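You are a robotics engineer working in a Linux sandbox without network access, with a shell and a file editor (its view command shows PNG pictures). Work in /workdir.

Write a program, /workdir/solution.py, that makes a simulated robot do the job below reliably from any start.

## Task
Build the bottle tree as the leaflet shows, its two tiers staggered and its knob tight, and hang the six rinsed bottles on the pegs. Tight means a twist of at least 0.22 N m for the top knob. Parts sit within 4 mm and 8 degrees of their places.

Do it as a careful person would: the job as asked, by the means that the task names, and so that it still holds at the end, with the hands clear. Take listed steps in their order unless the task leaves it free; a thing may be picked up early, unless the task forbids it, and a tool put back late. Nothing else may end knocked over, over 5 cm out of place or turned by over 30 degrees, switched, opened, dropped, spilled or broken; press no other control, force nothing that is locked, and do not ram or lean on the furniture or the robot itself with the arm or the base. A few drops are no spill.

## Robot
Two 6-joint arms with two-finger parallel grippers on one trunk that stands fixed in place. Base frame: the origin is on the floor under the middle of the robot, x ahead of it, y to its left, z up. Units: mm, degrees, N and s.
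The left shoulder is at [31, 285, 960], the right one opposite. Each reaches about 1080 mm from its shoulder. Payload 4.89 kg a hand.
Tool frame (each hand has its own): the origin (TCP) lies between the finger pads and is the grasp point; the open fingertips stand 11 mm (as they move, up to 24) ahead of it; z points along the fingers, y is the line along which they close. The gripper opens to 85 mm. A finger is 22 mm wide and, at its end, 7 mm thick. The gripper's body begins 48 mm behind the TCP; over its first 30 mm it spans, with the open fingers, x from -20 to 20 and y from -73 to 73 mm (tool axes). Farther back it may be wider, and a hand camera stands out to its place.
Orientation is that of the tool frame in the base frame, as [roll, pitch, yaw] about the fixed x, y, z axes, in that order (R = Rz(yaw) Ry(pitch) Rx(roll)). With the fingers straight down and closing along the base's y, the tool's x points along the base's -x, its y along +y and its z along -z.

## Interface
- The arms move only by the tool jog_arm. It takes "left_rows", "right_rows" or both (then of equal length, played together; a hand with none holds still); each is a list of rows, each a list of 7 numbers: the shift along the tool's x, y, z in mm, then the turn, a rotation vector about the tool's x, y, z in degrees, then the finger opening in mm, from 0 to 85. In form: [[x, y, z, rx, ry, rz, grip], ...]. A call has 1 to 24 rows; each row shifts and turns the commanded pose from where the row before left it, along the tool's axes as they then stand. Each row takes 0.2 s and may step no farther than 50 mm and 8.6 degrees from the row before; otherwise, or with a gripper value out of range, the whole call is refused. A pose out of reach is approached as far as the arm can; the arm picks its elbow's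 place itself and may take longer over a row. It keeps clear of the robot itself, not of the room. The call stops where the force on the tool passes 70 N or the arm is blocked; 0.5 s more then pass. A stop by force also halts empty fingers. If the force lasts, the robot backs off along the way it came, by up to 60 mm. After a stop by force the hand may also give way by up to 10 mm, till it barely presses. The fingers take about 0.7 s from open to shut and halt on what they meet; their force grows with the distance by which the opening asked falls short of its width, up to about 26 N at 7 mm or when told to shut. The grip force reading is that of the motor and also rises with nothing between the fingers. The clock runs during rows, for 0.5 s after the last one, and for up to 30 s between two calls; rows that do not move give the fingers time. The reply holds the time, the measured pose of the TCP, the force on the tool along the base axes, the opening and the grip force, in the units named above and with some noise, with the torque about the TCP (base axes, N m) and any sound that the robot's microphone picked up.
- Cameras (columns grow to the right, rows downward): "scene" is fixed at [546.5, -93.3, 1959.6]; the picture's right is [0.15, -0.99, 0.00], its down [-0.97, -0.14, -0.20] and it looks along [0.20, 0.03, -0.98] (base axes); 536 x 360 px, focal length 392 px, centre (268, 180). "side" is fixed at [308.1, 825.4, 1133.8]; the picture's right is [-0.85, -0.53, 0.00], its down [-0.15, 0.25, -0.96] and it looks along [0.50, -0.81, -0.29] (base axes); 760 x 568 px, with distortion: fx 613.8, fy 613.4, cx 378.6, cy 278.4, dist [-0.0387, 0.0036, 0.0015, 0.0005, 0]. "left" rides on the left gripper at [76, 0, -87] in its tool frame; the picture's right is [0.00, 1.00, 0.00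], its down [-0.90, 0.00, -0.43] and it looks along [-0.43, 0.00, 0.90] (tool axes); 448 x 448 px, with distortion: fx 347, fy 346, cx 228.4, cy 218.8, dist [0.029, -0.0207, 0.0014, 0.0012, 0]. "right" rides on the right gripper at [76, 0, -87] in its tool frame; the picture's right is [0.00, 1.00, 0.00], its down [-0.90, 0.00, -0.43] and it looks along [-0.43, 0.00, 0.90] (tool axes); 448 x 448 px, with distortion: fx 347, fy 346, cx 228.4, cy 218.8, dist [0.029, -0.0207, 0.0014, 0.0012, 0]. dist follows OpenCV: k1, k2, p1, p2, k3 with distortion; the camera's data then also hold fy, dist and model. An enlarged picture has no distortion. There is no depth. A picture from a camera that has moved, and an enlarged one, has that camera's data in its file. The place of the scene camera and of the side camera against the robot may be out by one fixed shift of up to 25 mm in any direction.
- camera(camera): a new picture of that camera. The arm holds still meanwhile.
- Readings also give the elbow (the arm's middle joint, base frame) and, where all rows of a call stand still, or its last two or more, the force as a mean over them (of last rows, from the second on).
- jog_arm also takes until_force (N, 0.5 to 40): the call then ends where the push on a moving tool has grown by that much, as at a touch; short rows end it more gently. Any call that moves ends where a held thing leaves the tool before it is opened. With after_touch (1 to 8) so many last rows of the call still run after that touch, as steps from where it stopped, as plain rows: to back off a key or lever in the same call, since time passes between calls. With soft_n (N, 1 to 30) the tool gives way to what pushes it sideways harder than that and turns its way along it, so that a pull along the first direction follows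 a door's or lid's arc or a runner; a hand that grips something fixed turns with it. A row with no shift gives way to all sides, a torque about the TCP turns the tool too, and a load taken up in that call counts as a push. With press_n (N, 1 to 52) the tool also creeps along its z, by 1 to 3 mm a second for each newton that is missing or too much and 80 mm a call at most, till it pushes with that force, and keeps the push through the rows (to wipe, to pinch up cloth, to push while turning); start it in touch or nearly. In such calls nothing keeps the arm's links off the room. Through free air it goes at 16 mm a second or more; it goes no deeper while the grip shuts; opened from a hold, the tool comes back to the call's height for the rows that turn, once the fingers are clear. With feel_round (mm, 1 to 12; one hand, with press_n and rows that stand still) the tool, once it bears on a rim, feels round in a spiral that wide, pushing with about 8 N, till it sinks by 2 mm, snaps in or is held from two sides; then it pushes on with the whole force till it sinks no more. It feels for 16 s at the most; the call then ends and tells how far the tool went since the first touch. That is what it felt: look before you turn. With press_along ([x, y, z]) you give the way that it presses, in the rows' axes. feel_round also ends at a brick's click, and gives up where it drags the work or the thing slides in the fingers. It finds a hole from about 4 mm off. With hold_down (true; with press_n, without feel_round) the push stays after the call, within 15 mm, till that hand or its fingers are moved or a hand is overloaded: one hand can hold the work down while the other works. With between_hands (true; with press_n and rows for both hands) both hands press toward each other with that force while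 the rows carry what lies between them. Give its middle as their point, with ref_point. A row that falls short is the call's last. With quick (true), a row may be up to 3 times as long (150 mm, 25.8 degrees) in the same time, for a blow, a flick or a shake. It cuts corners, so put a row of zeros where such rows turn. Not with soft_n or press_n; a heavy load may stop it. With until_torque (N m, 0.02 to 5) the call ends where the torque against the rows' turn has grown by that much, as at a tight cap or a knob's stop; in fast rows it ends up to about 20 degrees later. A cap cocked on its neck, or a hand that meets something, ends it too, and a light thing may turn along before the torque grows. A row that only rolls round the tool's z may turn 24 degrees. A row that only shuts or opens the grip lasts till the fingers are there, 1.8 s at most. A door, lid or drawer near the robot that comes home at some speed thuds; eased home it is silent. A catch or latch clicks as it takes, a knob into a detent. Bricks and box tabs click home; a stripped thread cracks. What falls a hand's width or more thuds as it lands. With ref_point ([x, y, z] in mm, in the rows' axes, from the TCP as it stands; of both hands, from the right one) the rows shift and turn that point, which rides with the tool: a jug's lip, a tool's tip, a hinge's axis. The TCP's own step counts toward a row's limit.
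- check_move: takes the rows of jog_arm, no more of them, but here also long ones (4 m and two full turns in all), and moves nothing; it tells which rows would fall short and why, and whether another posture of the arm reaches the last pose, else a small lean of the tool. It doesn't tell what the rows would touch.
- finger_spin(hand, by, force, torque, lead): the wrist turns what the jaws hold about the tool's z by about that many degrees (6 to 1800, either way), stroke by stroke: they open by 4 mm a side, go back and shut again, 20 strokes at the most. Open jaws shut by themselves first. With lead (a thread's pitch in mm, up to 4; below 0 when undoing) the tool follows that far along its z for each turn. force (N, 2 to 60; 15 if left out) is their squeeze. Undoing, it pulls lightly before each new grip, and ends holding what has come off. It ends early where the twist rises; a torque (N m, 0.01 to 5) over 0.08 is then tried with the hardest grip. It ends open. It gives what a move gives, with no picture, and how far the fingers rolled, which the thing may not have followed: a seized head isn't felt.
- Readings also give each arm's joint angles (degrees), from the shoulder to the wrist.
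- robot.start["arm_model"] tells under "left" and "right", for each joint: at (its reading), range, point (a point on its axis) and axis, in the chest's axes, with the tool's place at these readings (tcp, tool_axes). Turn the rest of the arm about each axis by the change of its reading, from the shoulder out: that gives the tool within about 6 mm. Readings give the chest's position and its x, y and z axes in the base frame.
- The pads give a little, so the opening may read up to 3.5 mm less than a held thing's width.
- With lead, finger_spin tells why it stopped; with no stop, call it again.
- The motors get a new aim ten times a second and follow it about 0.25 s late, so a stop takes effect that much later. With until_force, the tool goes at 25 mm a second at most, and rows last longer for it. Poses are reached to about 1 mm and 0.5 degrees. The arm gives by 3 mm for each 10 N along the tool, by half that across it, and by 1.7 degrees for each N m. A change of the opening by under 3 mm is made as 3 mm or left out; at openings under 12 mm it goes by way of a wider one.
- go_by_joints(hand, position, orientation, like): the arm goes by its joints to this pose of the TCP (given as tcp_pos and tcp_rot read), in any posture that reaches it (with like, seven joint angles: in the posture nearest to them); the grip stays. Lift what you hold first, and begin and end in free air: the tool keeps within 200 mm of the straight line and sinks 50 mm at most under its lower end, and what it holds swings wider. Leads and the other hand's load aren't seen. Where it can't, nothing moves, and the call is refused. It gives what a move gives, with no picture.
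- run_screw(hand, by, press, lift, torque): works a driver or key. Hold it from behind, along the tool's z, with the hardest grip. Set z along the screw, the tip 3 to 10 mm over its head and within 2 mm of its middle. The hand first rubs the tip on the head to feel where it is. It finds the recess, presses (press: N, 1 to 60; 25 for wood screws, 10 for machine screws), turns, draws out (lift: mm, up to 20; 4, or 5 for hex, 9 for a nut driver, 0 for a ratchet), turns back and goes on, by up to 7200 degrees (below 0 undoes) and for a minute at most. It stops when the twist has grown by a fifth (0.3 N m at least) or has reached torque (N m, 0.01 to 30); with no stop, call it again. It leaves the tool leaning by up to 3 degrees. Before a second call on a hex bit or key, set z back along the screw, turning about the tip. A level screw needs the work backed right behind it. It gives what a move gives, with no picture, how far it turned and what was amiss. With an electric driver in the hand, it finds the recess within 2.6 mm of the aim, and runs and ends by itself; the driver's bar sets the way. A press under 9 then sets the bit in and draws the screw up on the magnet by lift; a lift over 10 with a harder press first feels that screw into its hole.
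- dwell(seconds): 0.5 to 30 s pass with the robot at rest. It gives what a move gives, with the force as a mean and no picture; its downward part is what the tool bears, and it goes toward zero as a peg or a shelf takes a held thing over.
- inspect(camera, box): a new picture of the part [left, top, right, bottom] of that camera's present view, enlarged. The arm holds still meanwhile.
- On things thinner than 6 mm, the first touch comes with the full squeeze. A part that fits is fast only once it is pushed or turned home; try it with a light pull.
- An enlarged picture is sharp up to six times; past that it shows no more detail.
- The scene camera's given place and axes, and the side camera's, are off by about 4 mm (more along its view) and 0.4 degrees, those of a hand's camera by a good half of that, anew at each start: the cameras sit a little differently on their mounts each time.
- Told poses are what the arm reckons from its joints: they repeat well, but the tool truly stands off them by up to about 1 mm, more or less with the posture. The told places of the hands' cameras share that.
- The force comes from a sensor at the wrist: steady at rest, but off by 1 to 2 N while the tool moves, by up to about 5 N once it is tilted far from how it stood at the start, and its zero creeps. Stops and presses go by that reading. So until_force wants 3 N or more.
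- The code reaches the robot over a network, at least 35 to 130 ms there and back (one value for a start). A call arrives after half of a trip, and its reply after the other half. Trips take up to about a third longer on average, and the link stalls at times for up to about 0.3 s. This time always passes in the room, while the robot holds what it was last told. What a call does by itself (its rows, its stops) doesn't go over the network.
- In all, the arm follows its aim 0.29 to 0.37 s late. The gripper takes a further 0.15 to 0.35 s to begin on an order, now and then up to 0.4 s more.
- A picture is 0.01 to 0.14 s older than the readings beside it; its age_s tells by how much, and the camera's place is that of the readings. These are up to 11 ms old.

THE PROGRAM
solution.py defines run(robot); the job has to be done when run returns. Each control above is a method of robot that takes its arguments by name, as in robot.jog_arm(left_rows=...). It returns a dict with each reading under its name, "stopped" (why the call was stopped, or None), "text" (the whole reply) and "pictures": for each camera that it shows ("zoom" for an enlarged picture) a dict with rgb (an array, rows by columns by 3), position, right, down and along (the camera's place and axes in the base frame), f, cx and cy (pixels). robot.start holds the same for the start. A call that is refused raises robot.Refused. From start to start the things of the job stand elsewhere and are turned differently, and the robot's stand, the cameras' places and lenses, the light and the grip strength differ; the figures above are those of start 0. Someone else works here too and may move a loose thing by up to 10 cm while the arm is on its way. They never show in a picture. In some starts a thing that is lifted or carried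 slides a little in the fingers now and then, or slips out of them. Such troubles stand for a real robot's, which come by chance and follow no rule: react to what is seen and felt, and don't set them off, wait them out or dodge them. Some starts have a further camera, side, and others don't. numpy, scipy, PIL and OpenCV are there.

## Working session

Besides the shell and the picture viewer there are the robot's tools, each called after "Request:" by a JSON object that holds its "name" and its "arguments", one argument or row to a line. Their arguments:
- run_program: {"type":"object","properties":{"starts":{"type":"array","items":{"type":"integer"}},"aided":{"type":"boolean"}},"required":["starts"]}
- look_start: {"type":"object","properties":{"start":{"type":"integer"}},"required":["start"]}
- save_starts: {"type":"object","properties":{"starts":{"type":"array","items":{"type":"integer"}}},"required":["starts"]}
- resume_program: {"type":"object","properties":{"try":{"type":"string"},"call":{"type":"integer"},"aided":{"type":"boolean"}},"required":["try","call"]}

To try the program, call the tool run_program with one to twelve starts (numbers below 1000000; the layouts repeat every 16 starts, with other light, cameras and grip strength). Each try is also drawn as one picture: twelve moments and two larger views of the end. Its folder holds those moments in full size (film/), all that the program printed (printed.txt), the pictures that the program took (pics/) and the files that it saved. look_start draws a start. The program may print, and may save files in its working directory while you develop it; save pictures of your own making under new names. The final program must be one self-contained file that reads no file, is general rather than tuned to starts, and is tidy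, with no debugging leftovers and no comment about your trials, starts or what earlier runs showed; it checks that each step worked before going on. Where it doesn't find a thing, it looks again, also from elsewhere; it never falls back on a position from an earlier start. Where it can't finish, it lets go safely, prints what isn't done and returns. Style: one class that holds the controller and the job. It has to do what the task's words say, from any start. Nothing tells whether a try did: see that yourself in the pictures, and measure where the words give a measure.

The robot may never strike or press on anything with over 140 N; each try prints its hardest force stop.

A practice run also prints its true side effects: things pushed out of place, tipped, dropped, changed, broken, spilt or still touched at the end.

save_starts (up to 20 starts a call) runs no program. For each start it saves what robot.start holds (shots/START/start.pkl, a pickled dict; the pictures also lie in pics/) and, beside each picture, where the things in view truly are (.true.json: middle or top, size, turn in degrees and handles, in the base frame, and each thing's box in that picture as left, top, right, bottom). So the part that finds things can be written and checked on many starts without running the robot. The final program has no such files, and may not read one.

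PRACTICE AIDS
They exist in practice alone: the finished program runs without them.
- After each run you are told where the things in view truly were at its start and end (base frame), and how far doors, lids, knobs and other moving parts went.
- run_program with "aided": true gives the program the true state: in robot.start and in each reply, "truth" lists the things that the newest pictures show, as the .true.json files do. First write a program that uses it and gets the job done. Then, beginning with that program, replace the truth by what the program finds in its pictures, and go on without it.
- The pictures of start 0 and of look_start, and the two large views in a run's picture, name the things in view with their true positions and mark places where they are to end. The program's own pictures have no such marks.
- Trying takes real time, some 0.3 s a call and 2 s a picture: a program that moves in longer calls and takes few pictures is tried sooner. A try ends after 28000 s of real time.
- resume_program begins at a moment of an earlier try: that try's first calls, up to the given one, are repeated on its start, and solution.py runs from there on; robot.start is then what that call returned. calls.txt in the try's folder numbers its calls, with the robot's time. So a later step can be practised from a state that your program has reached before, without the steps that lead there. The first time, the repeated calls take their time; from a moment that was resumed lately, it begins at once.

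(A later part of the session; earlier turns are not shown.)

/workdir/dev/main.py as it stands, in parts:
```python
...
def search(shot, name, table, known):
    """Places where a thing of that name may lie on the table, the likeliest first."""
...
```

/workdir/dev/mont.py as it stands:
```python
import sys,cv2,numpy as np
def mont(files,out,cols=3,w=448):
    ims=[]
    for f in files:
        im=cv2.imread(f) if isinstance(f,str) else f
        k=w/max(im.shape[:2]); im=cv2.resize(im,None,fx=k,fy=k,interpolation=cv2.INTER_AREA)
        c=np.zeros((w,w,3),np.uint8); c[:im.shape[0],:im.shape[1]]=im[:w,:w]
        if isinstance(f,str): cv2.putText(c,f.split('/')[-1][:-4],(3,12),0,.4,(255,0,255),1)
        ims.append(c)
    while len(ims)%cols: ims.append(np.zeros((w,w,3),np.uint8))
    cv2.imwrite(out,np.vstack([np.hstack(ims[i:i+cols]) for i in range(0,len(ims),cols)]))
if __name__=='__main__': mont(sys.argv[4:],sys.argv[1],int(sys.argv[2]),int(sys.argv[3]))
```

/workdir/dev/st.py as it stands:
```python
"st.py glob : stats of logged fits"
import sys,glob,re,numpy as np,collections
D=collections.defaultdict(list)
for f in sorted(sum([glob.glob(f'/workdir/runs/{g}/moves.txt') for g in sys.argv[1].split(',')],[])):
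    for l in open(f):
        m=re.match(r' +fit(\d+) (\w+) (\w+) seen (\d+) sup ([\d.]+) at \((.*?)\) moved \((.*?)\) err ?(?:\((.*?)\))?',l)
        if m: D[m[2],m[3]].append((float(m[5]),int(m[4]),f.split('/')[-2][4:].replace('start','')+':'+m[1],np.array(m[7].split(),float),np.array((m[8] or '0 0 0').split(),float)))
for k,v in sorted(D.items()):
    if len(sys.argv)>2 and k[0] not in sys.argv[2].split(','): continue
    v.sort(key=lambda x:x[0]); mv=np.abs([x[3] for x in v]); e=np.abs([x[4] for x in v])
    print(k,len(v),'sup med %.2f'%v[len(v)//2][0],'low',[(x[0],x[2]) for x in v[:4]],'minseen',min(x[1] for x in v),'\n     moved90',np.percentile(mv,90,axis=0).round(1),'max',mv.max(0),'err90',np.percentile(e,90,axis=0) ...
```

Request:
{"name": "run_program", "arguments": {
  "starts": [39,40,41,42,43,44,45,46,47],
  "aided": true
}}

```text
start 39: the program ran to its end; ended at 713 s after 469 calls; force stops 0; side effects: none; picture: runs/013_start39/film.png
truly, at the start (base frame, mm): bottle tree base middle [873.0, -34.0, 834.0], turned -95.0 degrees; spacer sleeve middle [674.0, 36.0, 760.0], turned 136.0 degrees; peg tier middle [1096.0, 236.0, 789.0], turned 35.0 degrees; small wine bottle middle [780.0, 378.0, 773.0], turned -96.0 degrees; small wine bottle middle [771.0, 290.0, 773.0], turned -96.0 degrees; small wine bottle middle [763.0, 203.0, 773.0], turned -96.0 degrees; spacer sleeve middle [654.0, -182.0, 760.0], turned -46.0 degrees; peg tier middle [935.0, -319.0, 789.0], turned -90.0 degrees; small wine bottle middle [733.0, -279.0, 773.0], turned -89.0 degrees; small wine bottle middle [735.0, -367.0, 773.0], turned -89.0 degrees; small wine bottle middle [736.0, -455.0, 773.0], turned -89.0 degrees; top knob middle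 [685.0, -94.0, 756.0], turned -94.0 degrees; bottle cradle middle [697.0, -370.0, 746.0], turned -89.0 degrees; bottle cradle middle [733.0, 292.0, 746.0], turned -96.0 degrees
truly, at the end (base frame, mm): bottle tree base middle [873.0, -35.0, 834.0], turned -97.0 degrees; spacer sleeve middle [873.0, -35.0, 782.0], turned 128.0 degrees; peg tier middle [895.0, -26.0, 927.0], turned 23.0 degrees; small wine bottle middle [785.0, 32.0, 985.0], turned 103.0 degrees; small wine bottle middle [887.0, 76.0, 909.0], turned 117.0 degrees; small wine bottle middle [976.0, 8.0, 985.0], turned 102.0 degrees; spacer sleeve middle [873.0, -35.0, 858.0], turned -21.0 degrees; peg tier middle [892.0, -49.0, 851.0], turned -37.0 degrees; small wine bottle middle [770.0, -78.0, 909.0], turned -78.0 degrees; small wine bottle middle [962.0, -102.0, 909.0], turned 69.0 degrees; small wine bottle middle [859.0, -146.0, 985.0], turned 27.0 degrees; top knob middle [873.0, -35.0, 930.0], turned -89.0 degrees; bottle cradle middle [697.0, -370.0, 746.0], turned -89.0 degrees
The sleeve is on.
The tier is on.
The sleeve is on.
The tier is on.
The knob is tight.
Bottle 1 hangs.
Bottle 2 hangs.
Bottle 3 hangs.
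Bottle 4 hangs.
Bottle 5 hangs.
Bottle 6 hangs.
The bottle tree is built and holds the six bottles.
real 3142 cpu 15

start 40: the program ran to its end; ended at 692 s after 452 calls; force stops 0; side effects: none; picture: runs/013_start40/film.png
truly, at the start (base frame, mm): bottle tree base middle [878.0, -38.0, 834.0], turned -173.0 degrees; spacer sleeve middle [689.0, 76.0, 760.0], turned -41.0 degrees; peg tier middle [1077.0, 239.0, 789.0], turned -17.0 degrees; small wine bottle middle [740.0, 383.0, 773.0], turned -78.0 degrees; small wine bottle middle [758.0, 296.0, 773.0], turned -78.0 degrees; small wine bottle middle [776.0, 210.0, 773.0], turned -78.0 degrees; spacer sleeve middle [665.0, -220.0, 760.0], turned 97.0 degrees; peg tier middle [991.0, -331.0, 789.0], turned -163.0 degrees; small wine bottle middle [754.0, -307.0, 773.0], turned -92.0 degrees; small wine bottle middle [751.0, -395.0, 773.0], turned -92.0 degrees; small wine bottle middle [747.0, -483.0, 773.0], turned -92.0 degrees; top knob middle [692.0, -29.0, 756.0], turned 35.0 degrees; bottle cradle middle [721.0, 286.0, 746.0], turned -78.0 degrees; bottle cradle middle [713.0, -395.0, 746.0], turned -92.0 degrees
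truly, at the end (base frame, mm): bottle tree base middle [880.0, -38.0, 834.0], turned -176.0 degrees; spacer sleeve middle [879.0, -39.0, 782.0], turned -51.0 degrees; peg tier middle [903.0, -38.0, 927.0], turned 3.0 degrees; small wine bottle middle [928.0, 62.0, 909.0], turned 101.0 degrees; small wine bottle middle [768.0, -46.0, 909.0], turned 41.0 degrees; small wine bottle middle [819.0, 54.0, 985.0], turned 83.0 degrees; spacer sleeve middle [879.0, -38.0, 858.0], turned 116.0 degrees; peg tier middle [856.0, -40.0, 851.0], turned -176.0 degrees; small wine bottle middle [991.0, -32.0, 985.0], turned 116.0 degrees; small wine bottle middle [941.0, -131.0, 909.0], turned 45.0 degrees; small wine bottle middle [830.0, -139.0, 985.0], turned 117.0 degrees; top knob middle [880.0, -38.0, 930.0], turned 18.0 degrees; bottle cradle middle [721.0, 288.0, 746.0], turned -78.0 degrees; bottle cradle middle [713.0, -395.0, 746.0], turned -92.0 degrees
The sleeve is on.
The tier is on.
The sleeve is on.
The tier is on.
The knob is tight.
Bottle 1 hangs.
Bottle 2 hangs.
Bottle 3 hangs.
Bottle 4 hangs.
Bottle 5 hangs.
Bottle 6 hangs.
The bottle tree is built and holds the six bottles.
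real 3221 cpu 15

start 41: the program ran to its end; ended at 96 s after 198 calls; force stops 0; side effects: tree sleeve on the floor; picture: runs/013_start41/film.png
truly, at the start (base frame, mm): bottle tree base middle [849.0, -66.0, 834.0], turned 1.0 degrees; spacer sleeve middle [666.0, 74.0, 760.0], turned -31.0 degrees; peg tier middle [1056.0, 239.0, 789.0], turned 21.0 degrees; small wine bottle middle [766.0, 376.0, 773.0], turned -89.0 degrees; small wine bottle middle [768.0, 288.0, 773.0], turned -89.0 degrees; small wine bottle middle [769.0, 200.0, 773.0], turned -89.0 degrees; spacer sleeve middle [666.0, -166.0, 760.0], turned -74.0 degrees; peg tier middle [960.0, -375.0, 789.0], turned 2.0 degrees; small wine bottle middle [729.0, -259.0, 773.0], turned -86.0 degrees; small wine bottle middle [735.0, -347.0, 773.0], turned -86.0 degrees; small wine bottle middle [740.0, -435.0, 773.0], turned -86.0 degrees; top knob middle [662.0, -56.0, 756.0], turned -79.0 degrees; bottle cradle middle [697.0, -351.0, 746.0], turned -86.0 degrees; bottle cradle middle [730.0, 285.0, 746.0], turned -89.0 degrees
truly, at the end (base frame, mm): bottle tree base middle [849.0, -66.0, 834.0], turned 1.0 degrees; spacer sleeve middle [-220.0, 1760.0, 20.0], turned 109.0 degrees; peg tier middle [1056.0, 239.0, 789.0], turned 21.0 degrees; small wine bottle middle [766.0, 376.0, 773.0], turned -89.0 degrees; small wine bottle middle [768.0, 288.0, 773.0], turned -89.0 degrees; small wine bottle middle [769.0, 200.0, 773.0], turned -89.0 degrees; spacer sleeve middle [697.0, -90.0, 760.0], turned -72.0 degrees; peg tier middle [960.0, -375.0, 789.0], turned 2.0 degrees; small wine bottle middle [729.0, -259.0, 773.0], turned -86.0 degrees; small wine bottle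 middle [735.0, -347.0, 773.0], turned -86.0 degrees; small wine bottle middle [740.0, -435.0, 773.0], turned -86.0 degrees; top knob middle [658.0, -54.0, 756.0], turned -80.0 degrees; bottle cradle middle [697.0, -351.0, 746.0], turned -86.0 degrees; bottle cradle middle [730.0, 285.0, 746.0], turned -89.0 degrees
sleeve: stopped in row 7 (right hand): the held thing left the tool; the commanded pose is now the measured one
sleeve: the sleeve is no longer where it was
sleeve: no hand can bring a sleeve to its place
sleeve: no hand can bring a sleeve to its place
sleeve: no hand can bring a sleeve to its place
Stopped: a sleeve could not be put in its place.
Not done: 5 parts are not on the post, the knob is not tight, 6 bottles do not hang.
real 459 cpu 8

start 42: the program ran to its end; ended at 594 s after 480 calls; force stops 0; side effects: none; picture: runs/013_start42/film.png
truly, at the start (base frame, mm): bottle tree base middle [866.0, -6.0, 834.0], turned -92.0 degrees; spacer sleeve middle [660.0, 85.0, 760.0], turned 152.0 degrees; peg tier middle [1131.0, 193.0, 789.0], turned -20.0 degrees; small wine bottle middle [725.0, 421.0, 773.0], turned -90.0 degrees; small wine bottle middle [725.0, 333.0, 773.0], turned -90.0 degrees; small wine bottle middle [725.0, 245.0, 773.0], turned -90.0 degrees; spacer sleeve middle [700.0, -154.0, 760.0], turned 88.0 degrees; peg tier middle [935.0, -294.0, 789.0], turned -90.0 degrees; small wine bottle middle [730.0, -235.0, 773.0], turned -89.0 degrees; small wine bottle middle [732.0, -323.0, 773.0], turned -89.0 degrees; small wine bottle middle [733.0, -411.0, 773.0], turned -89.0 degrees; top knob middle [698.0, -51.0, 756.0], turned -86.0 degrees; bottle cradle middle [687.0, 331.0, 746.0], turned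 -90.0 degrees; bottle cradle middle [694.0, -325.0, 746.0], turned -89.0 degrees
truly, at the end (base frame, mm): bottle tree base middle [868.0, -5.0, 834.0], turned -93.0 degrees; spacer sleeve middle [867.0, -4.0, 782.0], turned 150.0 degrees; peg tier middle [866.0, -28.0, 927.0], turned -93.0 degrees; small wine bottle middle [725.0, 421.0, 773.0], turned -90.0 degrees; small wine bottle middle [725.0, 333.0, 773.0], turned -90.0 degrees; small wine bottle middle [725.0, 245.0, 773.0], turned -90.0 degrees; spacer sleeve middle [868.0, -5.0, 858.0], turned 116.0 degrees; peg tier middle [887.0, -18.0, 851.0], turned -33.0 degrees; small wine bottle middle [730.0, -235.0, 773.0], turned -89.0 degrees; small wine bottle middle [732.0, -323.0, 773.0], turned -89.0 degrees; small wine bottle middle [733.0, -411.0, 773.0], turned -89.0 degrees; top knob middle [868.0, -5.0, 930.0], turned -72.0 degrees; bottle cradle middle [687.0, 331.0, 746.0], turned -90.0 degrees; bottle cradle middle [694.0, -325.0, 746.0], turned -89.0 degrees
sleeve: the sleeve is no longer where it was
The sleeve is on.
The tier is on.
The sleeve is on.
The tier is on.
The knob is tight.
bottle: the bottle is no longer where it was
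bottle: the bottle is no longer where it was
bottle: the bottle is no longer where it was
bottle: the bottle is no longer where it was
bottle: the bottle is no longer where it was
Stopped: a bottle could not be put in its place.
Not done: 0 parts are not on the post, the knob is tight, 6 bottles do not hang.
real 2963 cpu 18

start 43: the program ran to its end; ended at 741 s after 476 calls; force stops 0; side effects: none; picture: runs/013_start43/film.png
truly, at the start (base frame, mm): bottle tree base middle [901.0, -59.0, 834.0], turned -79.0 degrees; spacer sleeve middle [705.0, 75.0, 760.0], turned -87.0 degrees; peg tier middle [1008.0, 239.0, 789.0], turned -149.0 degrees; small wine bottle middle [738.0, 371.0, 773.0], turned -91.0 degrees; small wine bottle middle [737.0, 283.0, 773.0], turned -91.0 degrees; small wine bottle middle [736.0, 195.0, 773.0], turned -91.0 degrees; spacer sleeve middle [714.0, -188.0, 760.0], turned 90.0 degrees; peg tier middle [935.0, -344.0, 789.0], turned -90.0 degrees; small wine bottle middle [750.0, -296.0, 773.0], turned -94.0 degrees; small wine bottle middle [744.0, -384.0, 773.0], turned -94.0 degrees; small wine bottle middle [737.0, -471.0, 773.0], turned -94.0 degrees; top knob middle [708.0, -65.0, 756.0], turned -57.0 degrees; bottle cradle middle [706.0, -383.0, 746.0], turned -94.0 degrees; bottle cradle middle [699.0, 282.0, 746.0], turned -91.0 degrees
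truly, at the end (base frame, mm): bottle tree base middle [902.0, -59.0, 834.0], turned -78.0 degrees; spacer sleeve middle [902.0, -60.0, 782.0], turned -105.0 degrees; peg tier middle [881.0, -52.0, 851.0], turned 162.0 degrees; small wine bottle middle [880.0, 50.0, 985.0], turned 154.0 degrees; small wine bottle middle [986.0, 15.0, 909.0], turned 79.0 degrees; small wine bottle middle [797.0, -26.0, 909.0], turned -70.0 degrees; spacer sleeve middle [902.0, -60.0, 858.0], turned 109.0 degrees; peg tier middle [925.0, -67.0, 927.0], turned -18.0 degrees; small wine bottle middle [1009.0, -93.0, 985.0], turned 95.0 degrees; small wine bottle middle [927.0, -168.0, 909.0], turned 78.0 degrees; small wine bottle middle [820.0, -134.0, 985.0], turned 77.0 degrees; top knob middle [902.0, -59.0, 930.0], turned -71.0 degrees; bottle cradle middle [699.0, 282.0, 746.0], turned -91.0 degrees; bottle cradle middle [706.0, -383.0, 746.0], turned -94.0 degrees
The sleeve is on.
The tier is on.
The sleeve is on.
The tier is on.
The knob is tight.
Bottle 1 hangs.
Bottle 2 hangs.
Bottle 3 hangs.
Bottle 4 hangs.
Bottle 5 hangs.
Bottle 6 hangs.
The bottle tree is built and holds the six bottles.
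real 3306 cpu 16

start 44: the program ran to its end; ended at 754 s after 469 calls; force stops 0; side effects: none; picture: runs/013_start44/film.png
truly, at the start (base frame, mm): bottle tree base middle [881.0, 55.0, 834.0], turned -99.0 degrees; spacer sleeve middle [666.0, 181.0, 760.0], turned -92.0 degrees; peg tier middle [1024.0, 370.0, 789.0], turned 38.0 degrees; small wine bottle middle [784.0, 456.0, 773.0], turned -96.0 degrees; small wine bottle middle [774.0, 369.0, 773.0], turned -96.0 degrees; small wine bottle middle [765.0, 281.0, 773.0], turned -96.0 degrees; spacer sleeve middle [669.0, -66.0, 760.0], turned 153.0 degrees; peg tier middle [951.0, -204.0, 789.0], turned -178.0 degrees; small wine bottle middle [726.0, -195.0, 773.0], turned -86.0 degrees; small wine bottle middle [732.0, -283.0, 773.0], turned -86.0 degrees; small wine bottle middle [738.0, -371.0, 773.0], turned -86.0 degrees; top knob middle [648.0, 33.0, 756.0], turned 173.0 degrees; bottle cradle middle [736.0, 370.0, 746.0], turned -96.0 degrees; bottle cradle middle [694.0, -288.0, 746.0], turned -86.0 degrees
truly, at the end (base frame, mm): bottle tree base middle [881.0, 55.0, 834.0], turned -99.0 degrees; spacer sleeve middle [880.0, 55.0, 858.0], turned -101.0 degrees; peg tier middle [903.0, 63.0, 927.0], turned 21.0 degrees; small wine bottle middle [795.0, 125.0, 985.0], turned -145.0 degrees; small wine bottle middle [986.0, 94.0, 985.0], turned 105.0 degrees; small wine bottle middle [899.0, 165.0, 909.0], turned 117.0 degrees; spacer sleeve middle [880.0, 55.0, 782.0], turned 174.0 degrees; peg tier middle [859.0, 47.0, 851.0], turned -159.0 degrees; small wine bottle middle [777.0, 16.0, 909.0], turned -92.0 degrees; small wine bottle middle [968.0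, -15.0, 909.0], turned 131.0 degrees; small wine bottle middle [864.0, -55.0, 985.0], turned 18.0 degrees; top knob middle [881.0, 55.0, 930.0], turned 163.0 degrees; bottle cradle middle [694.0, -288.0, 746.0], turned -86.0 degrees
The sleeve is on.
The tier is on.
The sleeve is on.
The tier is on.
The knob is tight.
Bottle 1 hangs.
Bottle 2 hangs.
Bottle 3 hangs.
Bottle 4 hangs.
Bottle 5 hangs.
Bottle 6 hangs.
The bottle tree is built and holds the six bottles.
real 3428 cpu 16

start 45: the program ran to its end; ended at 677 s after 485 calls; force stops 0; side effects: none; picture: runs/013_start45/film.png
truly, at the start (base frame, mm): bottle tree base middle [820.0, 45.0, 834.0], turned -85.0 degrees; spacer sleeve middle [641.0, 48.0, 760.0], turned -176.0 degrees; peg tier middle [975.0, 381.0, 789.0], turned -3.0 degrees; small wine bottle middle [739.0, 467.0, 773.0], turned -84.0 degrees; small wine bottle middle [748.0, 380.0, 773.0], turned -84.0 degrees; small wine bottle middle [756.0, 292.0, 773.0], turned -84.0 degrees; spacer sleeve middle [642.0, -71.0, 760.0], turned 0.0 degrees; peg tier middle [935.0, -244.0, 789.0], turned -90.0 degrees; small wine bottle middle [732.0, -200.0, 773.0], turned -92.0 degrees; small wine bottle middle [729.0, -288.0, 773.0], turned -92.0 degrees; small wine bottle middle [726.0, -376.0, 773.0], turned -92.0 degrees; top knob middle [1016.0, 91.0, 756.0], turned 64.0 degrees; bottle cradle middle [691.0, -289.0, 746.0], turned -92.0 degrees; bottle cradle middle [710.0, 374.0, 746.0], turned -84.0 degrees
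truly, at the end (base frame, mm): bottle tree base middle [819.0, 46.0, 834.0], turned -85.0 degrees; spacer sleeve middle [819.0, 46.0, 782.0], turned 173.0 degrees; peg tier middle [822.0, 22.0, 851.0], turned -85.0 degrees; small wine bottle middle [811.0, 156.0, 985.0], turned 161.0 degrees; small wine bottle middle [911.0, 109.0, 909.0], turned 116.0 degrees; small wine bottle middle [719.0, 94.0, 909.0], turned -112.0 degrees; spacer sleeve middle [818.0, 46.0, 858.0], turned 4.0 degrees; peg tier middle [840.0, 35.0, 927.0], turned -26.0 degrees; small wine bottle middle [727.0, -17.0, 985.0], turned -80.0 degrees; small wine bottle middle [829.0, -65.0, 909.0], turned 74.0 degrees; small wine bottle middle [920.0, -3.0, 985.0], turned 79.0 degrees; top knob middle [819.0, 46.0, 930.0], turned 97.0 degrees; bottle cradle middle [691.0, -288.0, 746.0], turned -92.0 degrees; bottle cradle middle [710.0, 374.0, 746.0], turned -84.0 degrees
The sleeve is on.
The tier is on.
The sleeve is on.
The tier is on.
The knob is tight.
Bottle 1 hangs.
Bottle 2 hangs.
Bottle 3 hangs.
Bottle 4 hangs.
Bottle 5 hangs.
Bottle 6 hangs.
The bottle tree is built and holds the six bottles.
real 2958 cpu 16

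start 46: the program ran to its end; ended at 760 s after 491 calls; force stops 0; side effects: none; picture: runs/013_start46/film.png
truly, at the start (base frame, mm): bottle tree base middle [862.0, 2.0, 834.0], turned -87.0 degrees; spacer sleeve middle [655.0, 141.0, 760.0], turned -172.0 degrees; peg tier middle [1035.0, 294.0, 789.0], turned -43.0 degrees; small wine bottle middle [763.0, 441.0, 773.0], turned -88.0 degrees; small wine bottle middle [766.0, 353.0, 773.0], turned -88.0 degrees; small wine bottle middle [769.0, 265.0, 773.0], turned -88.0 degrees; spacer sleeve middle [671.0, -131.0, 760.0], turned -99.0 degrees; peg tier middle [948.0, -263.0, 789.0], turned -95.0 degrees; small wine bottle middle [735.0, -210.0, 773.0], turned -86.0 degrees; small wine bottle middle [742.0, -297.0, 773.0], turned -86.0 degrees; small wine bottle middle [749.0, -385.0, 773.0], turned -86.0 degrees; top knob middle [686.0, -64.0, 756.0], turned -134.0 degrees; bottle cradle middle [728.0, 349.0, 746.0], turned -88.0 degrees; bottle cradle middle [704.0, -302.0, 746.0], turned -86.0 degrees
truly, at the end (base frame, mm): bottle tree base middle [865.0, 2.0, 834.0], turned -88.0 degrees; spacer sleeve middle [864.0, 2.0, 782.0], turned 173.0 degrees; peg tier middle [866.0, -22.0, 851.0], turned -88.0 degrees; small wine bottle middle [860.0, 113.0, 985.0], turned 159.0 degrees; small wine bottle middle [959.0, 61.0, 909.0], turned 69.0 degrees; small wine bottle middle [767.0, 53.0, 909.0], turned -84.0 degrees; spacer sleeve middle [865.0, 2.0, 858.0], turned -38.0 degrees; peg tier middle [886.0, -9.0, 927.0], turned -27.0 degrees; small wine bottle middle [964.0, -49.0, 985.0], turned 92.0 degrees; small wine bottle middle [869.0, -110.0, 909.0], turned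 83.0 degrees; small wine bottle middle [771.0, -59.0, 985.0], turned -97.0 degrees; top knob middle [865.0, 2.0, 930.0], turned -116.0 degrees; bottle cradle middle [705.0, -303.0, 746.0], turned -86.0 degrees; bottle cradle middle [728.0, 350.0, 746.0], turned -88.0 degrees
The sleeve is on.
The tier is on.
The sleeve is on.
The tier is on.
The knob is tight.
Bottle 1 hangs.
Bottle 2 hangs.
Bottle 3 hangs.
Bottle 4 hangs.
Bottle 5 hangs.
Bottle 6 hangs.
The bottle tree is built and holds the six bottles.
real 3229 cpu 16

start 47: the program ran to its end; ended at 729 s after 454 calls; force stops 0; side effects: none; picture: runs/013_start47/film.png
truly, at the start (base frame, mm): bottle tree base middle [879.0, -50.0, 834.0], turned -92.0 degrees; spacer sleeve middle [671.0, -10.0, 760.0], turned 56.0 degrees; peg tier middle [999.0, 253.0, 789.0], turned 116.0 degrees; small wine bottle middle [728.0, 324.0, 773.0], turned -88.0 degrees; small wine bottle middle [731.0, 236.0, 773.0], turned -88.0 degrees; small wine bottle middle [734.0, 148.0, 773.0], turned -88.0 degrees; spacer sleeve middle [695.0, -123.0, 760.0], turned -90.0 degrees; peg tier middle [969.0, -351.0, 789.0], turned -12.0 degrees; small wine bottle middle [728.0, -269.0, 773.0], turned -90.0 degrees; small wine bottle middle [727.0, -357.0, 773.0], turned -90.0 degrees; small wine bottle middle [727.0, -445.0, 773.0], turned -90.0 degrees; top knob middle [697.0, -191.0, 756.0], turned -177.0 degrees; bottle cradle middle [693.0, 232.0, 746.0], turned -88.0 degrees; bottle cradle middle [689.0, -359.0, 746.0], turned -90.0 degrees
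truly, at the end (base frame, mm): bottle tree base middle [880.0, -49.0, 834.0], turned -93.0 degrees; spacer sleeve middle [879.0, -49.0, 782.0], turned 39.0 degrees; peg tier middle [860.0, -36.0, 927.0], turned 147.0 degrees; small wine bottle middle [886.0, 63.0, 909.0], turned 115.0 degrees; small wine bottle middle [979.0, 3.0, 985.0], turned 105.0 degrees; small wine bottle middle [786.0, 12.0, 985.0], turned 109.0 degrees; spacer sleeve middle [878.0, -49.0, 858.0], turned -32.0 degrees; peg tier middle [899.0, -61.0, 851.0], turned -33.0 degrees; small wine bottle middle [781.0, -99.0, 909.0], turned -87.0 degrees; small wine bottle middle [974.0, -109.0, 909.0], turned 138.0 degrees; small wine bottle middle [874.0, -160.0, 985.0], turned 35.0 degrees; top knob middle [880.0, -49.0, 930.0], turned 121.0 degrees; bottle cradle middle [689.0, -358.0, 746.0], turned -90.0 degrees; bottle cradle middle [693.0, 233.0, 746.0], turned -88.0 degrees
The sleeve is on.
The tier is on.
The sleeve is on.
The tier is on.
The knob is tight.
Bottle 1 hangs.
Bottle 2 hangs.
Bottle 3 hangs.
Bottle 4 hangs.
Bottle 5 hangs.
Bottle 6 hangs.
The bottle tree is built and holds the six bottles.
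real 3111 cpu 16
```

```bash
cd /workdir
grep -v "confirm\|find_loose\|calibrate\|views_of" runs/013_start41/moves.txt | sed -n 3,40p | cut -c1-200; grep "pick bottle" runs/013_start42/moves.txt; cd dev; sed -i "s/for t in F\['ev'\]+\[t for b in F\['bodies'\] for t in b.things\]: t.kind=KINDS\[t.name\]/for b in F['bodies']:\n                if not isinstance(b.starts[0],tuple): b.starts=list(zip(b.things,b.starts))\n            for t in F['ev']+[t for b in F['bodies'] for t,_ in b.starts]: t.kind=KINDS[t.name]/" replay.py; python3 replay.py 013_start42 $(grep "pick bottle" ../runs/013_start42/moves.txt | head -2 | sed 's/ *fit\([0-9]*\).*/\1/')
```

```text
45 53.6 r travel<pick<mount 10 (510.9 -45.2 954.4) F (-1.3 -1.1 0.0) M [0.12, -0.17, 0.05] g 64.5  
46 55.5 r travel<pick<mount 6 (625.5 52.4 804.8) F (-1.2 -1.1 0.2) M [0.09, -0.15, 0.06] g 64.0  
  fit22 pick sleeve seen 128 sup 1.00 at (667.7 75.2 740.7) moved (1.7 1.2 -0.2 -0.1 0.2 -0.0) err (1.7 1.2 0.7)
48 56.5 r line<settle<pick 1 (628.7 52.0 803.6) F (-1.7 -1.3 -0.2) M [0.1, -0.2, 0.04] g 64.0  
49 57.4 r line<settle<pick 1 (627.9 52.7 804.6) F (-1.1 -1.2 -0.2) M [0.11, -0.19, 0.05] g 64.5  
50 60.7 r line<pick<mount 7 (667.5 74.8 765.6) F (-1.6 -1.2 -0.6) M [0.12, -0.24, 0.02] g 64.0  
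51 62.2 r grip<pick<mount 1 (667.9 75.4 765.6) F (-1.8 -1.6 -0.2) M [0.16, -0.22, 0.06] g 39.7  
52 63.8 r line<pick<mount 4 (667.7 75.0 835.5) F (-1.5 -1.4 -0.8) M [0.15, -0.24, 0.06] g 39.7  
53 66.0 r travel<put<mount 7 (784.0 -95.0 1026.3) F (-1.4 -0.9 -0.6) M [0.1, -0.23, 0.04] g 27.9  heard: thud
stopped in row 7 (right hand): the held thing left the tool; the commanded pose is now the measured one SOUND heard: thud
54 67.5 r grip<let_go<mount 1 (784.3 -94.9 1026.3) F (-1.5 -1.1 -0.9) M [0.12, -0.27, 0.07] g 64.0  
55 70.6 r line<let_go<mount 4 (739.8 -107.7 1064.3) F (-1.4 -1.1 -1.0) M [0.12, -0.26, 0.07] g 64.5  heard: thud, thud, thud SOUND heard: thud, thud, thud
56 73.7 r travel<park<track 11 (479.1 -326.6 1115.2) F (-0.9 -0.6 -0.6) M [0.11, -0.18, 0.0] g 64.0  
  fit23 track base seen 680 sup 0.93 at (848.8 -66.2 740.8) moved (-0.2 0.1 -0.1 -0.0 -0.0 -0.2) err (-0.2 -0.2 0.8) yaw -0.0
  fit24 in_place sleeve seen 52 sup 0.10 at (848.7 -66.2 762.1) moved (-0.1 0.0 -0.7 0.6 0.6 -0.0) err (182.7 99.8 22.1)
87 78.5 l travel<pick<mount 8 (445.7 46.5 1064.3) F (2.0 2.4 -0.3) M [-0.28, 0.18, -0.29] g 64.5  
88 81.4 l travel<pick<mount 11 (632.2 -135.3 804.9) F (1.9 2.8 -0.4) M [-0.3, 0.15, -0.3] g 64.5  
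  fit67 pick sleeve seen 126 sup 0.14 at (669.9 -171.5 740.9) moved (4.1 -5.3 0.1 -0.0 0.0 0.0) err (-19.1 -63.5 0.9)
90 84.5 l travel<park<track 11 (447.0 47.0 1064.5) F (1.7 2.2 -0.8) M [-0.27, 0.11, -0.25] g 64.5  
91 86.8 l travel<park<track 8 (478.1 327.3 1112.9) F (1.6 2.0 -0.4) M [-0.25, 0.13, -0.19] g 64.5  
  fit68 track base seen 680 sup 0.91 at (848.8 -66.1 740.8) moved (-0.0 0.1 -0.0 -0.0 -0.0 -0.1) err (-0.2 -0.1 0.8) yaw -0.1
  fit69 in_place sleeve seen 64 sup 0.08 at (848.6 -66.0 762.7) moved (-0.1 0.2 -0.1 -0.7 0.3 -0.1) err (151.6 24.0 22.7)
  fit110 track base seen 671 sup 0.92 at (848.8 -66.1 740.8) moved (0.0 -0.0 0.0 -0.0 -0.0 0.0) err (-0.2 -0.1 0.8) yaw -0.1
  fit111 in_place sleeve seen 57 sup 0.07 at (848.6 -66.0 762.0) moved (-0.1 0.2 -0.7 -0.2 0.6 -0.1) err (151.6 24.0 22.0)
  fit154 track base seen 671 sup 0.92 at (848.8 -66.1 740.8) moved (0.0 -0.0 0.0 -0.0 -0.0 0.3) err (-0.2 -0.1 0.8) yaw 0.2
  fit155 in_place sleeve seen 59 sup 0.07 at (848.6 -66.0 762.2) moved (-0.1 0.2 -0.6 -0.1 0.7 -0.1) err (151.6 24.0 22.2)
  fit198 track base seen 671 sup 0.93 at (848.9 -66.1 740.8) moved (0.0 -0.0 0.0 -0.0 -0.0 -0.2) err (-0.1 -0.1 0.8) yaw 0.0
  fit199 in_place sleeve seen 43 sup 0.09 at (848.9 -66.2 761.0) moved (-0.1 -0.1 -1.8 0.9 0.7 0.0) err (151.9 23.8 21.0)
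  fit188 pick bottle seen 158 sup 0.46 at (739.7 -322.6 772.5) moved (8.3 -0.6 -0.1 0.0 0.0 0.3) err (7.7 0.4 -0.5)
  fit203 pick bottle seen 158 sup 0.41 at (739.9 -322.6 772.5) moved (8.4 -0.6 -0.1 0.0 0.0 0.4) err (7.9 0.4 -0.5)
  fit218 pick bottle seen 157 sup 0.38 at (739.1 -322.9 772.6) moved (7.6 -0.8 -0.1 0.0 0.0 0.1) err (7.1 0.1 -0.4)
  fit233 pick bottle seen 158 sup 0.41 at (739.3 -322.6 772.5) moved (7.7 -0.6 -0.1 0.0 0.0 0.3) err (7.3 0.4 -0.5)
  fit248 pick bottle seen 157 sup 0.41 at (737.5 -322.5 772.5) moved (6.1 -0.4 -0.1 0.0 0.1 0.3) err (5.5 0.5 -0.5)
188 pick [('bottle', 158, np.float64(0.46))]
203 pick [('bottle', 158, np.float64(0.41))]
```

View /tmp/a.png

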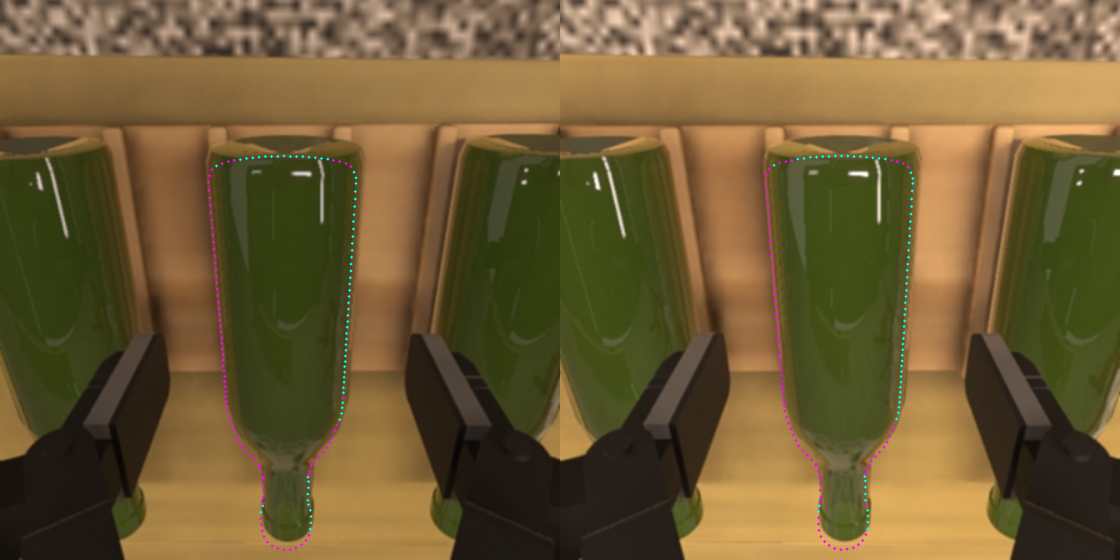

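```bash
cd /workdir/runs; python3 - <<'E'
import re,glob
for f in sorted(glob.glob('013*/moves.txt')):
    rows=[]
    for l in open(f):
        if 'tighten' in l and 'knob' in l and ' g 3' in l and ('twist<' in l or 'torque grew' in l):
            m=float(re.search(r'M \[.*?, .*?, (.*?)\]',l)[1]); d=dict(eval(l[l.rindex('[('):]))
            if 'knob' in d and 'base' in d: rows.append((m,d['knob']-d['base'],d['base'],'torque grew' in l))
    if rows:
        end=rows[-1][1]; print(f[4:11],' '.join(f"{'*' if s else ''}{m:.2f}@{(a-end+180)%360-180:.0f}" for m,a,b,s in rows[-11:]),'base',rows[0][2],rows[-1][2])
E
cd ../dev; python3 st.py '013*' pick,measure_hold,in_place,track
```

```text
start39 0.00@173 0.03@24 0.03@-126 0.00@84 *-0.14@19 0.23@16 0.08@12 0.17@9 0.20@5 0.44@2 0.49@0 base -95.0 -97.0
start40 -0.03@4 0.05@-137 *-0.15@23 0.20@19 0.27@16 0.20@13 0.15@10 0.07@7 0.21@4 0.41@3 0.41@0 base -173.0 -176.0
start42 0.10@18 0.04@-121 0.07@107 0.05@-162 0.05@-71 0.17@19 0.29@6 0.32@6 0.27@6 0.47@3 0.58@0 base -93.0 -93.0
start43 0.06@91 0.12@-180 0.04@-90 0.07@0 0.03@90 0.05@-180 0.07@-91 0.23@0 base -78.0 -78.0
start44 0.03@63 0.04@152 0.02@-119 0.04@-29 0.04@62 0.03@151 0.18@13 0.22@9 0.30@6 0.43@2 0.38@0 base -99.0 -99.0
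start45 0.01@129 0.03@-61 0.05@109 0.01@-81 0.03@90 *-0.22@14 0.10@11 0.15@7 0.35@3 0.46@0 0.41@0 base -85.0 -85.0
start46 -0.06@-32 -0.05@-167 -0.01@57 -0.04@-79 -0.04@146 0.16@10 0.26@7 0.28@5 0.30@4 0.33@2 0.55@0 base -87.0 -88.0
start47 -0.05@-131 0.01@84 -0.01@-61 0.03@77 -0.01@-68 -0.02@147 0.01@2 0.00@-73 -0.02@142 *-0.36@2 0.49@0 base -92.0 -93.0
('in_place', 'bottle') 47 sup med 0.86 low [(0.0, '42:190'), (0.0, '42:205'), (0.0, '42:220'), (0.0, '42:235')] minseen 161 
     moved90 [2.4 1.4 1.3 0.6 3.3 1.6] max [3.2 1.7 2.1 1.  3.4 3.6] err90 [93.  69.9 56.9]
('in_place', 'knob') 16 sup med 0.97 low [(0.92, '43:74'), (0.93, '40:72'), (0.93, '46:73'), (0.93, '47:72')] minseen 86 
     moved90 [1.5 0.8 1.5 0.6 0.8 0.6] max [2.2 1.4 1.7 0.7 1.1 1. ] err90 [0.9 1.4 2.4]
('in_place', 'sleeve') 22 sup med 0.86 low [(0.07, '41:111'), (0.07, '41:155'), (0.07, '42:47'), (0.08, '41:69')] minseen 28 
     moved90 [1.  1.1 1.8 2.3 1.8 0.3] max [1.3 1.4 2.  3.  2.  0.5] err90 [151.9  24.   22.1]
('in_place', 'tier') 16 sup med 0.98 low [(0.94, '46:63'), (0.95, '43:38'), (0.95, '43:62'), (0.97, '39:38')] minseen 407 
     moved90 [0.8 0.8 1.2 0.1 0.1 0.5] max [0.8 2.2 1.5 0.2 0.1 1. ] err90 [1.5 1.2 1.2]
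('measure_hold', 'base') 41 sup med 0.92 low [(0.73, '46:72'), (0.84, '46:38'), (0.85, '39:37'), (0.88, '40:61')] minseen 366 
     moved90 [1.  0.9 0.6 0.1 0.1 0.2] max [3.3 1.6 1.2 0.1 0.1 0.3] err90 [1.5 1.4 1.8]
('measure_hold', 'bottle') 47 sup med 0.83 low [(0.6, '46:91'), (0.67, '46:92'), (0.7, '39:82'), (0.71, '43:82')] minseen 215 
     moved90 [2.  0.7 2.4 0.5 1.6 1.6] max [2.9 2.4 4.4 0.8 3.  2.1] err90 [1.8 1.3 2.4]
('measure_hold', 'knob') 8 sup med 0.90 low [(0.74, '46:72'), (0.84, '43:71'), (0.86, '47:71'), (0.87, '45:122')] minseen 86 
     moved90 [0.8 0.6 0.8 0.7 1.5 0.3] max [1.1 0.6 0.9 0.8 1.9 0.4] err90 [1.1 0.7 1.9]
('measure_hold', 'sleeve') 17 sup med 0.86 low [(0.69, '46:23'), (0.75, '40:50'), (0.76, '45:31'), (0.77, '42:157')] minseen 122 
     moved90 [1.  0.9 0.4 0.5 1.6 0.5] max [1.4 1.6 0.5 0.7 1.9 1.3] err90 [1.6 1.2 1.3]
('measure_hold', 'tier') 63 sup med 0.94 low [(0.82, '43:112'), (0.82, '46:114'), (0.83, '43:97'), (0.84, '45:163')] minseen 72 
     moved90 [1.8 1.8 0.8 0.2 0.2 0.4] max [2.  4.2 1.6 0.5 0.5 1.4] err90 [1.8 1.7 1.8]
('pick', 'bottle') 47 sup med 0.82 low [(0.38, '42:218'), (0.41, '42:203'), (0.41, '42:233'), (0.41, '42:248')] minseen 123 
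     moved90 [5.1 1.6 0.2 0.  0.2 0.5] max [8.4 2.7 0.4 0.  0.3 1.1] err90 [4.1 1.7 0.9]
('pick', 'knob') 8 sup med 0.97 low [(0.92, '45:121'), (0.95, '39:70'), (0.96, '40:70'), (0.96, '43:70')] minseen 67 
     moved90 [1.1 1.6 0.3 0.1 0.1 1.9] max [1.7 1.8 0.4 0.1 0.1 2. ] err90 [2.  1.5 2. ]
('pick', 'sleeve') 19 sup med 0.99 low [(0.0, '42:45'), (0.14, '41:67'), (0.74, '42:96'), (0.95, '45:30')] minseen 98 
     moved90 [2.7 2.2 0.3 0.1 0.2 0.4] max [4.8 5.3 0.4 0.3 0.2 0.7] err90 [ 4.4 12.3  1. ]
('pick', 'tier') 16 sup med 0.94 low [(0.8, '46:61'), (0.9, '45:111'), (0.92, '45:52'), (0.92, '47:36')] minseen 76 
     moved90 [2.8 1.6 0.2 0.1 0.1 0.4] max [3.5 1.7 0.2 0.1 0.1 0.6] err90 [1.6 2.  1.2]
('track', 'base') 19 sup med 0.91 low [(0.78, '46:74'), (0.89, '42:180'), (0.89, '42:249'), (0.9, '42:46')] minseen 670 
     moved90 [0.8 1.1 0.3 0.  0.  1.5] max [1.1 1.3 0.3 0.  0.  2.9] err90 [1.3 0.9 1.6]
```

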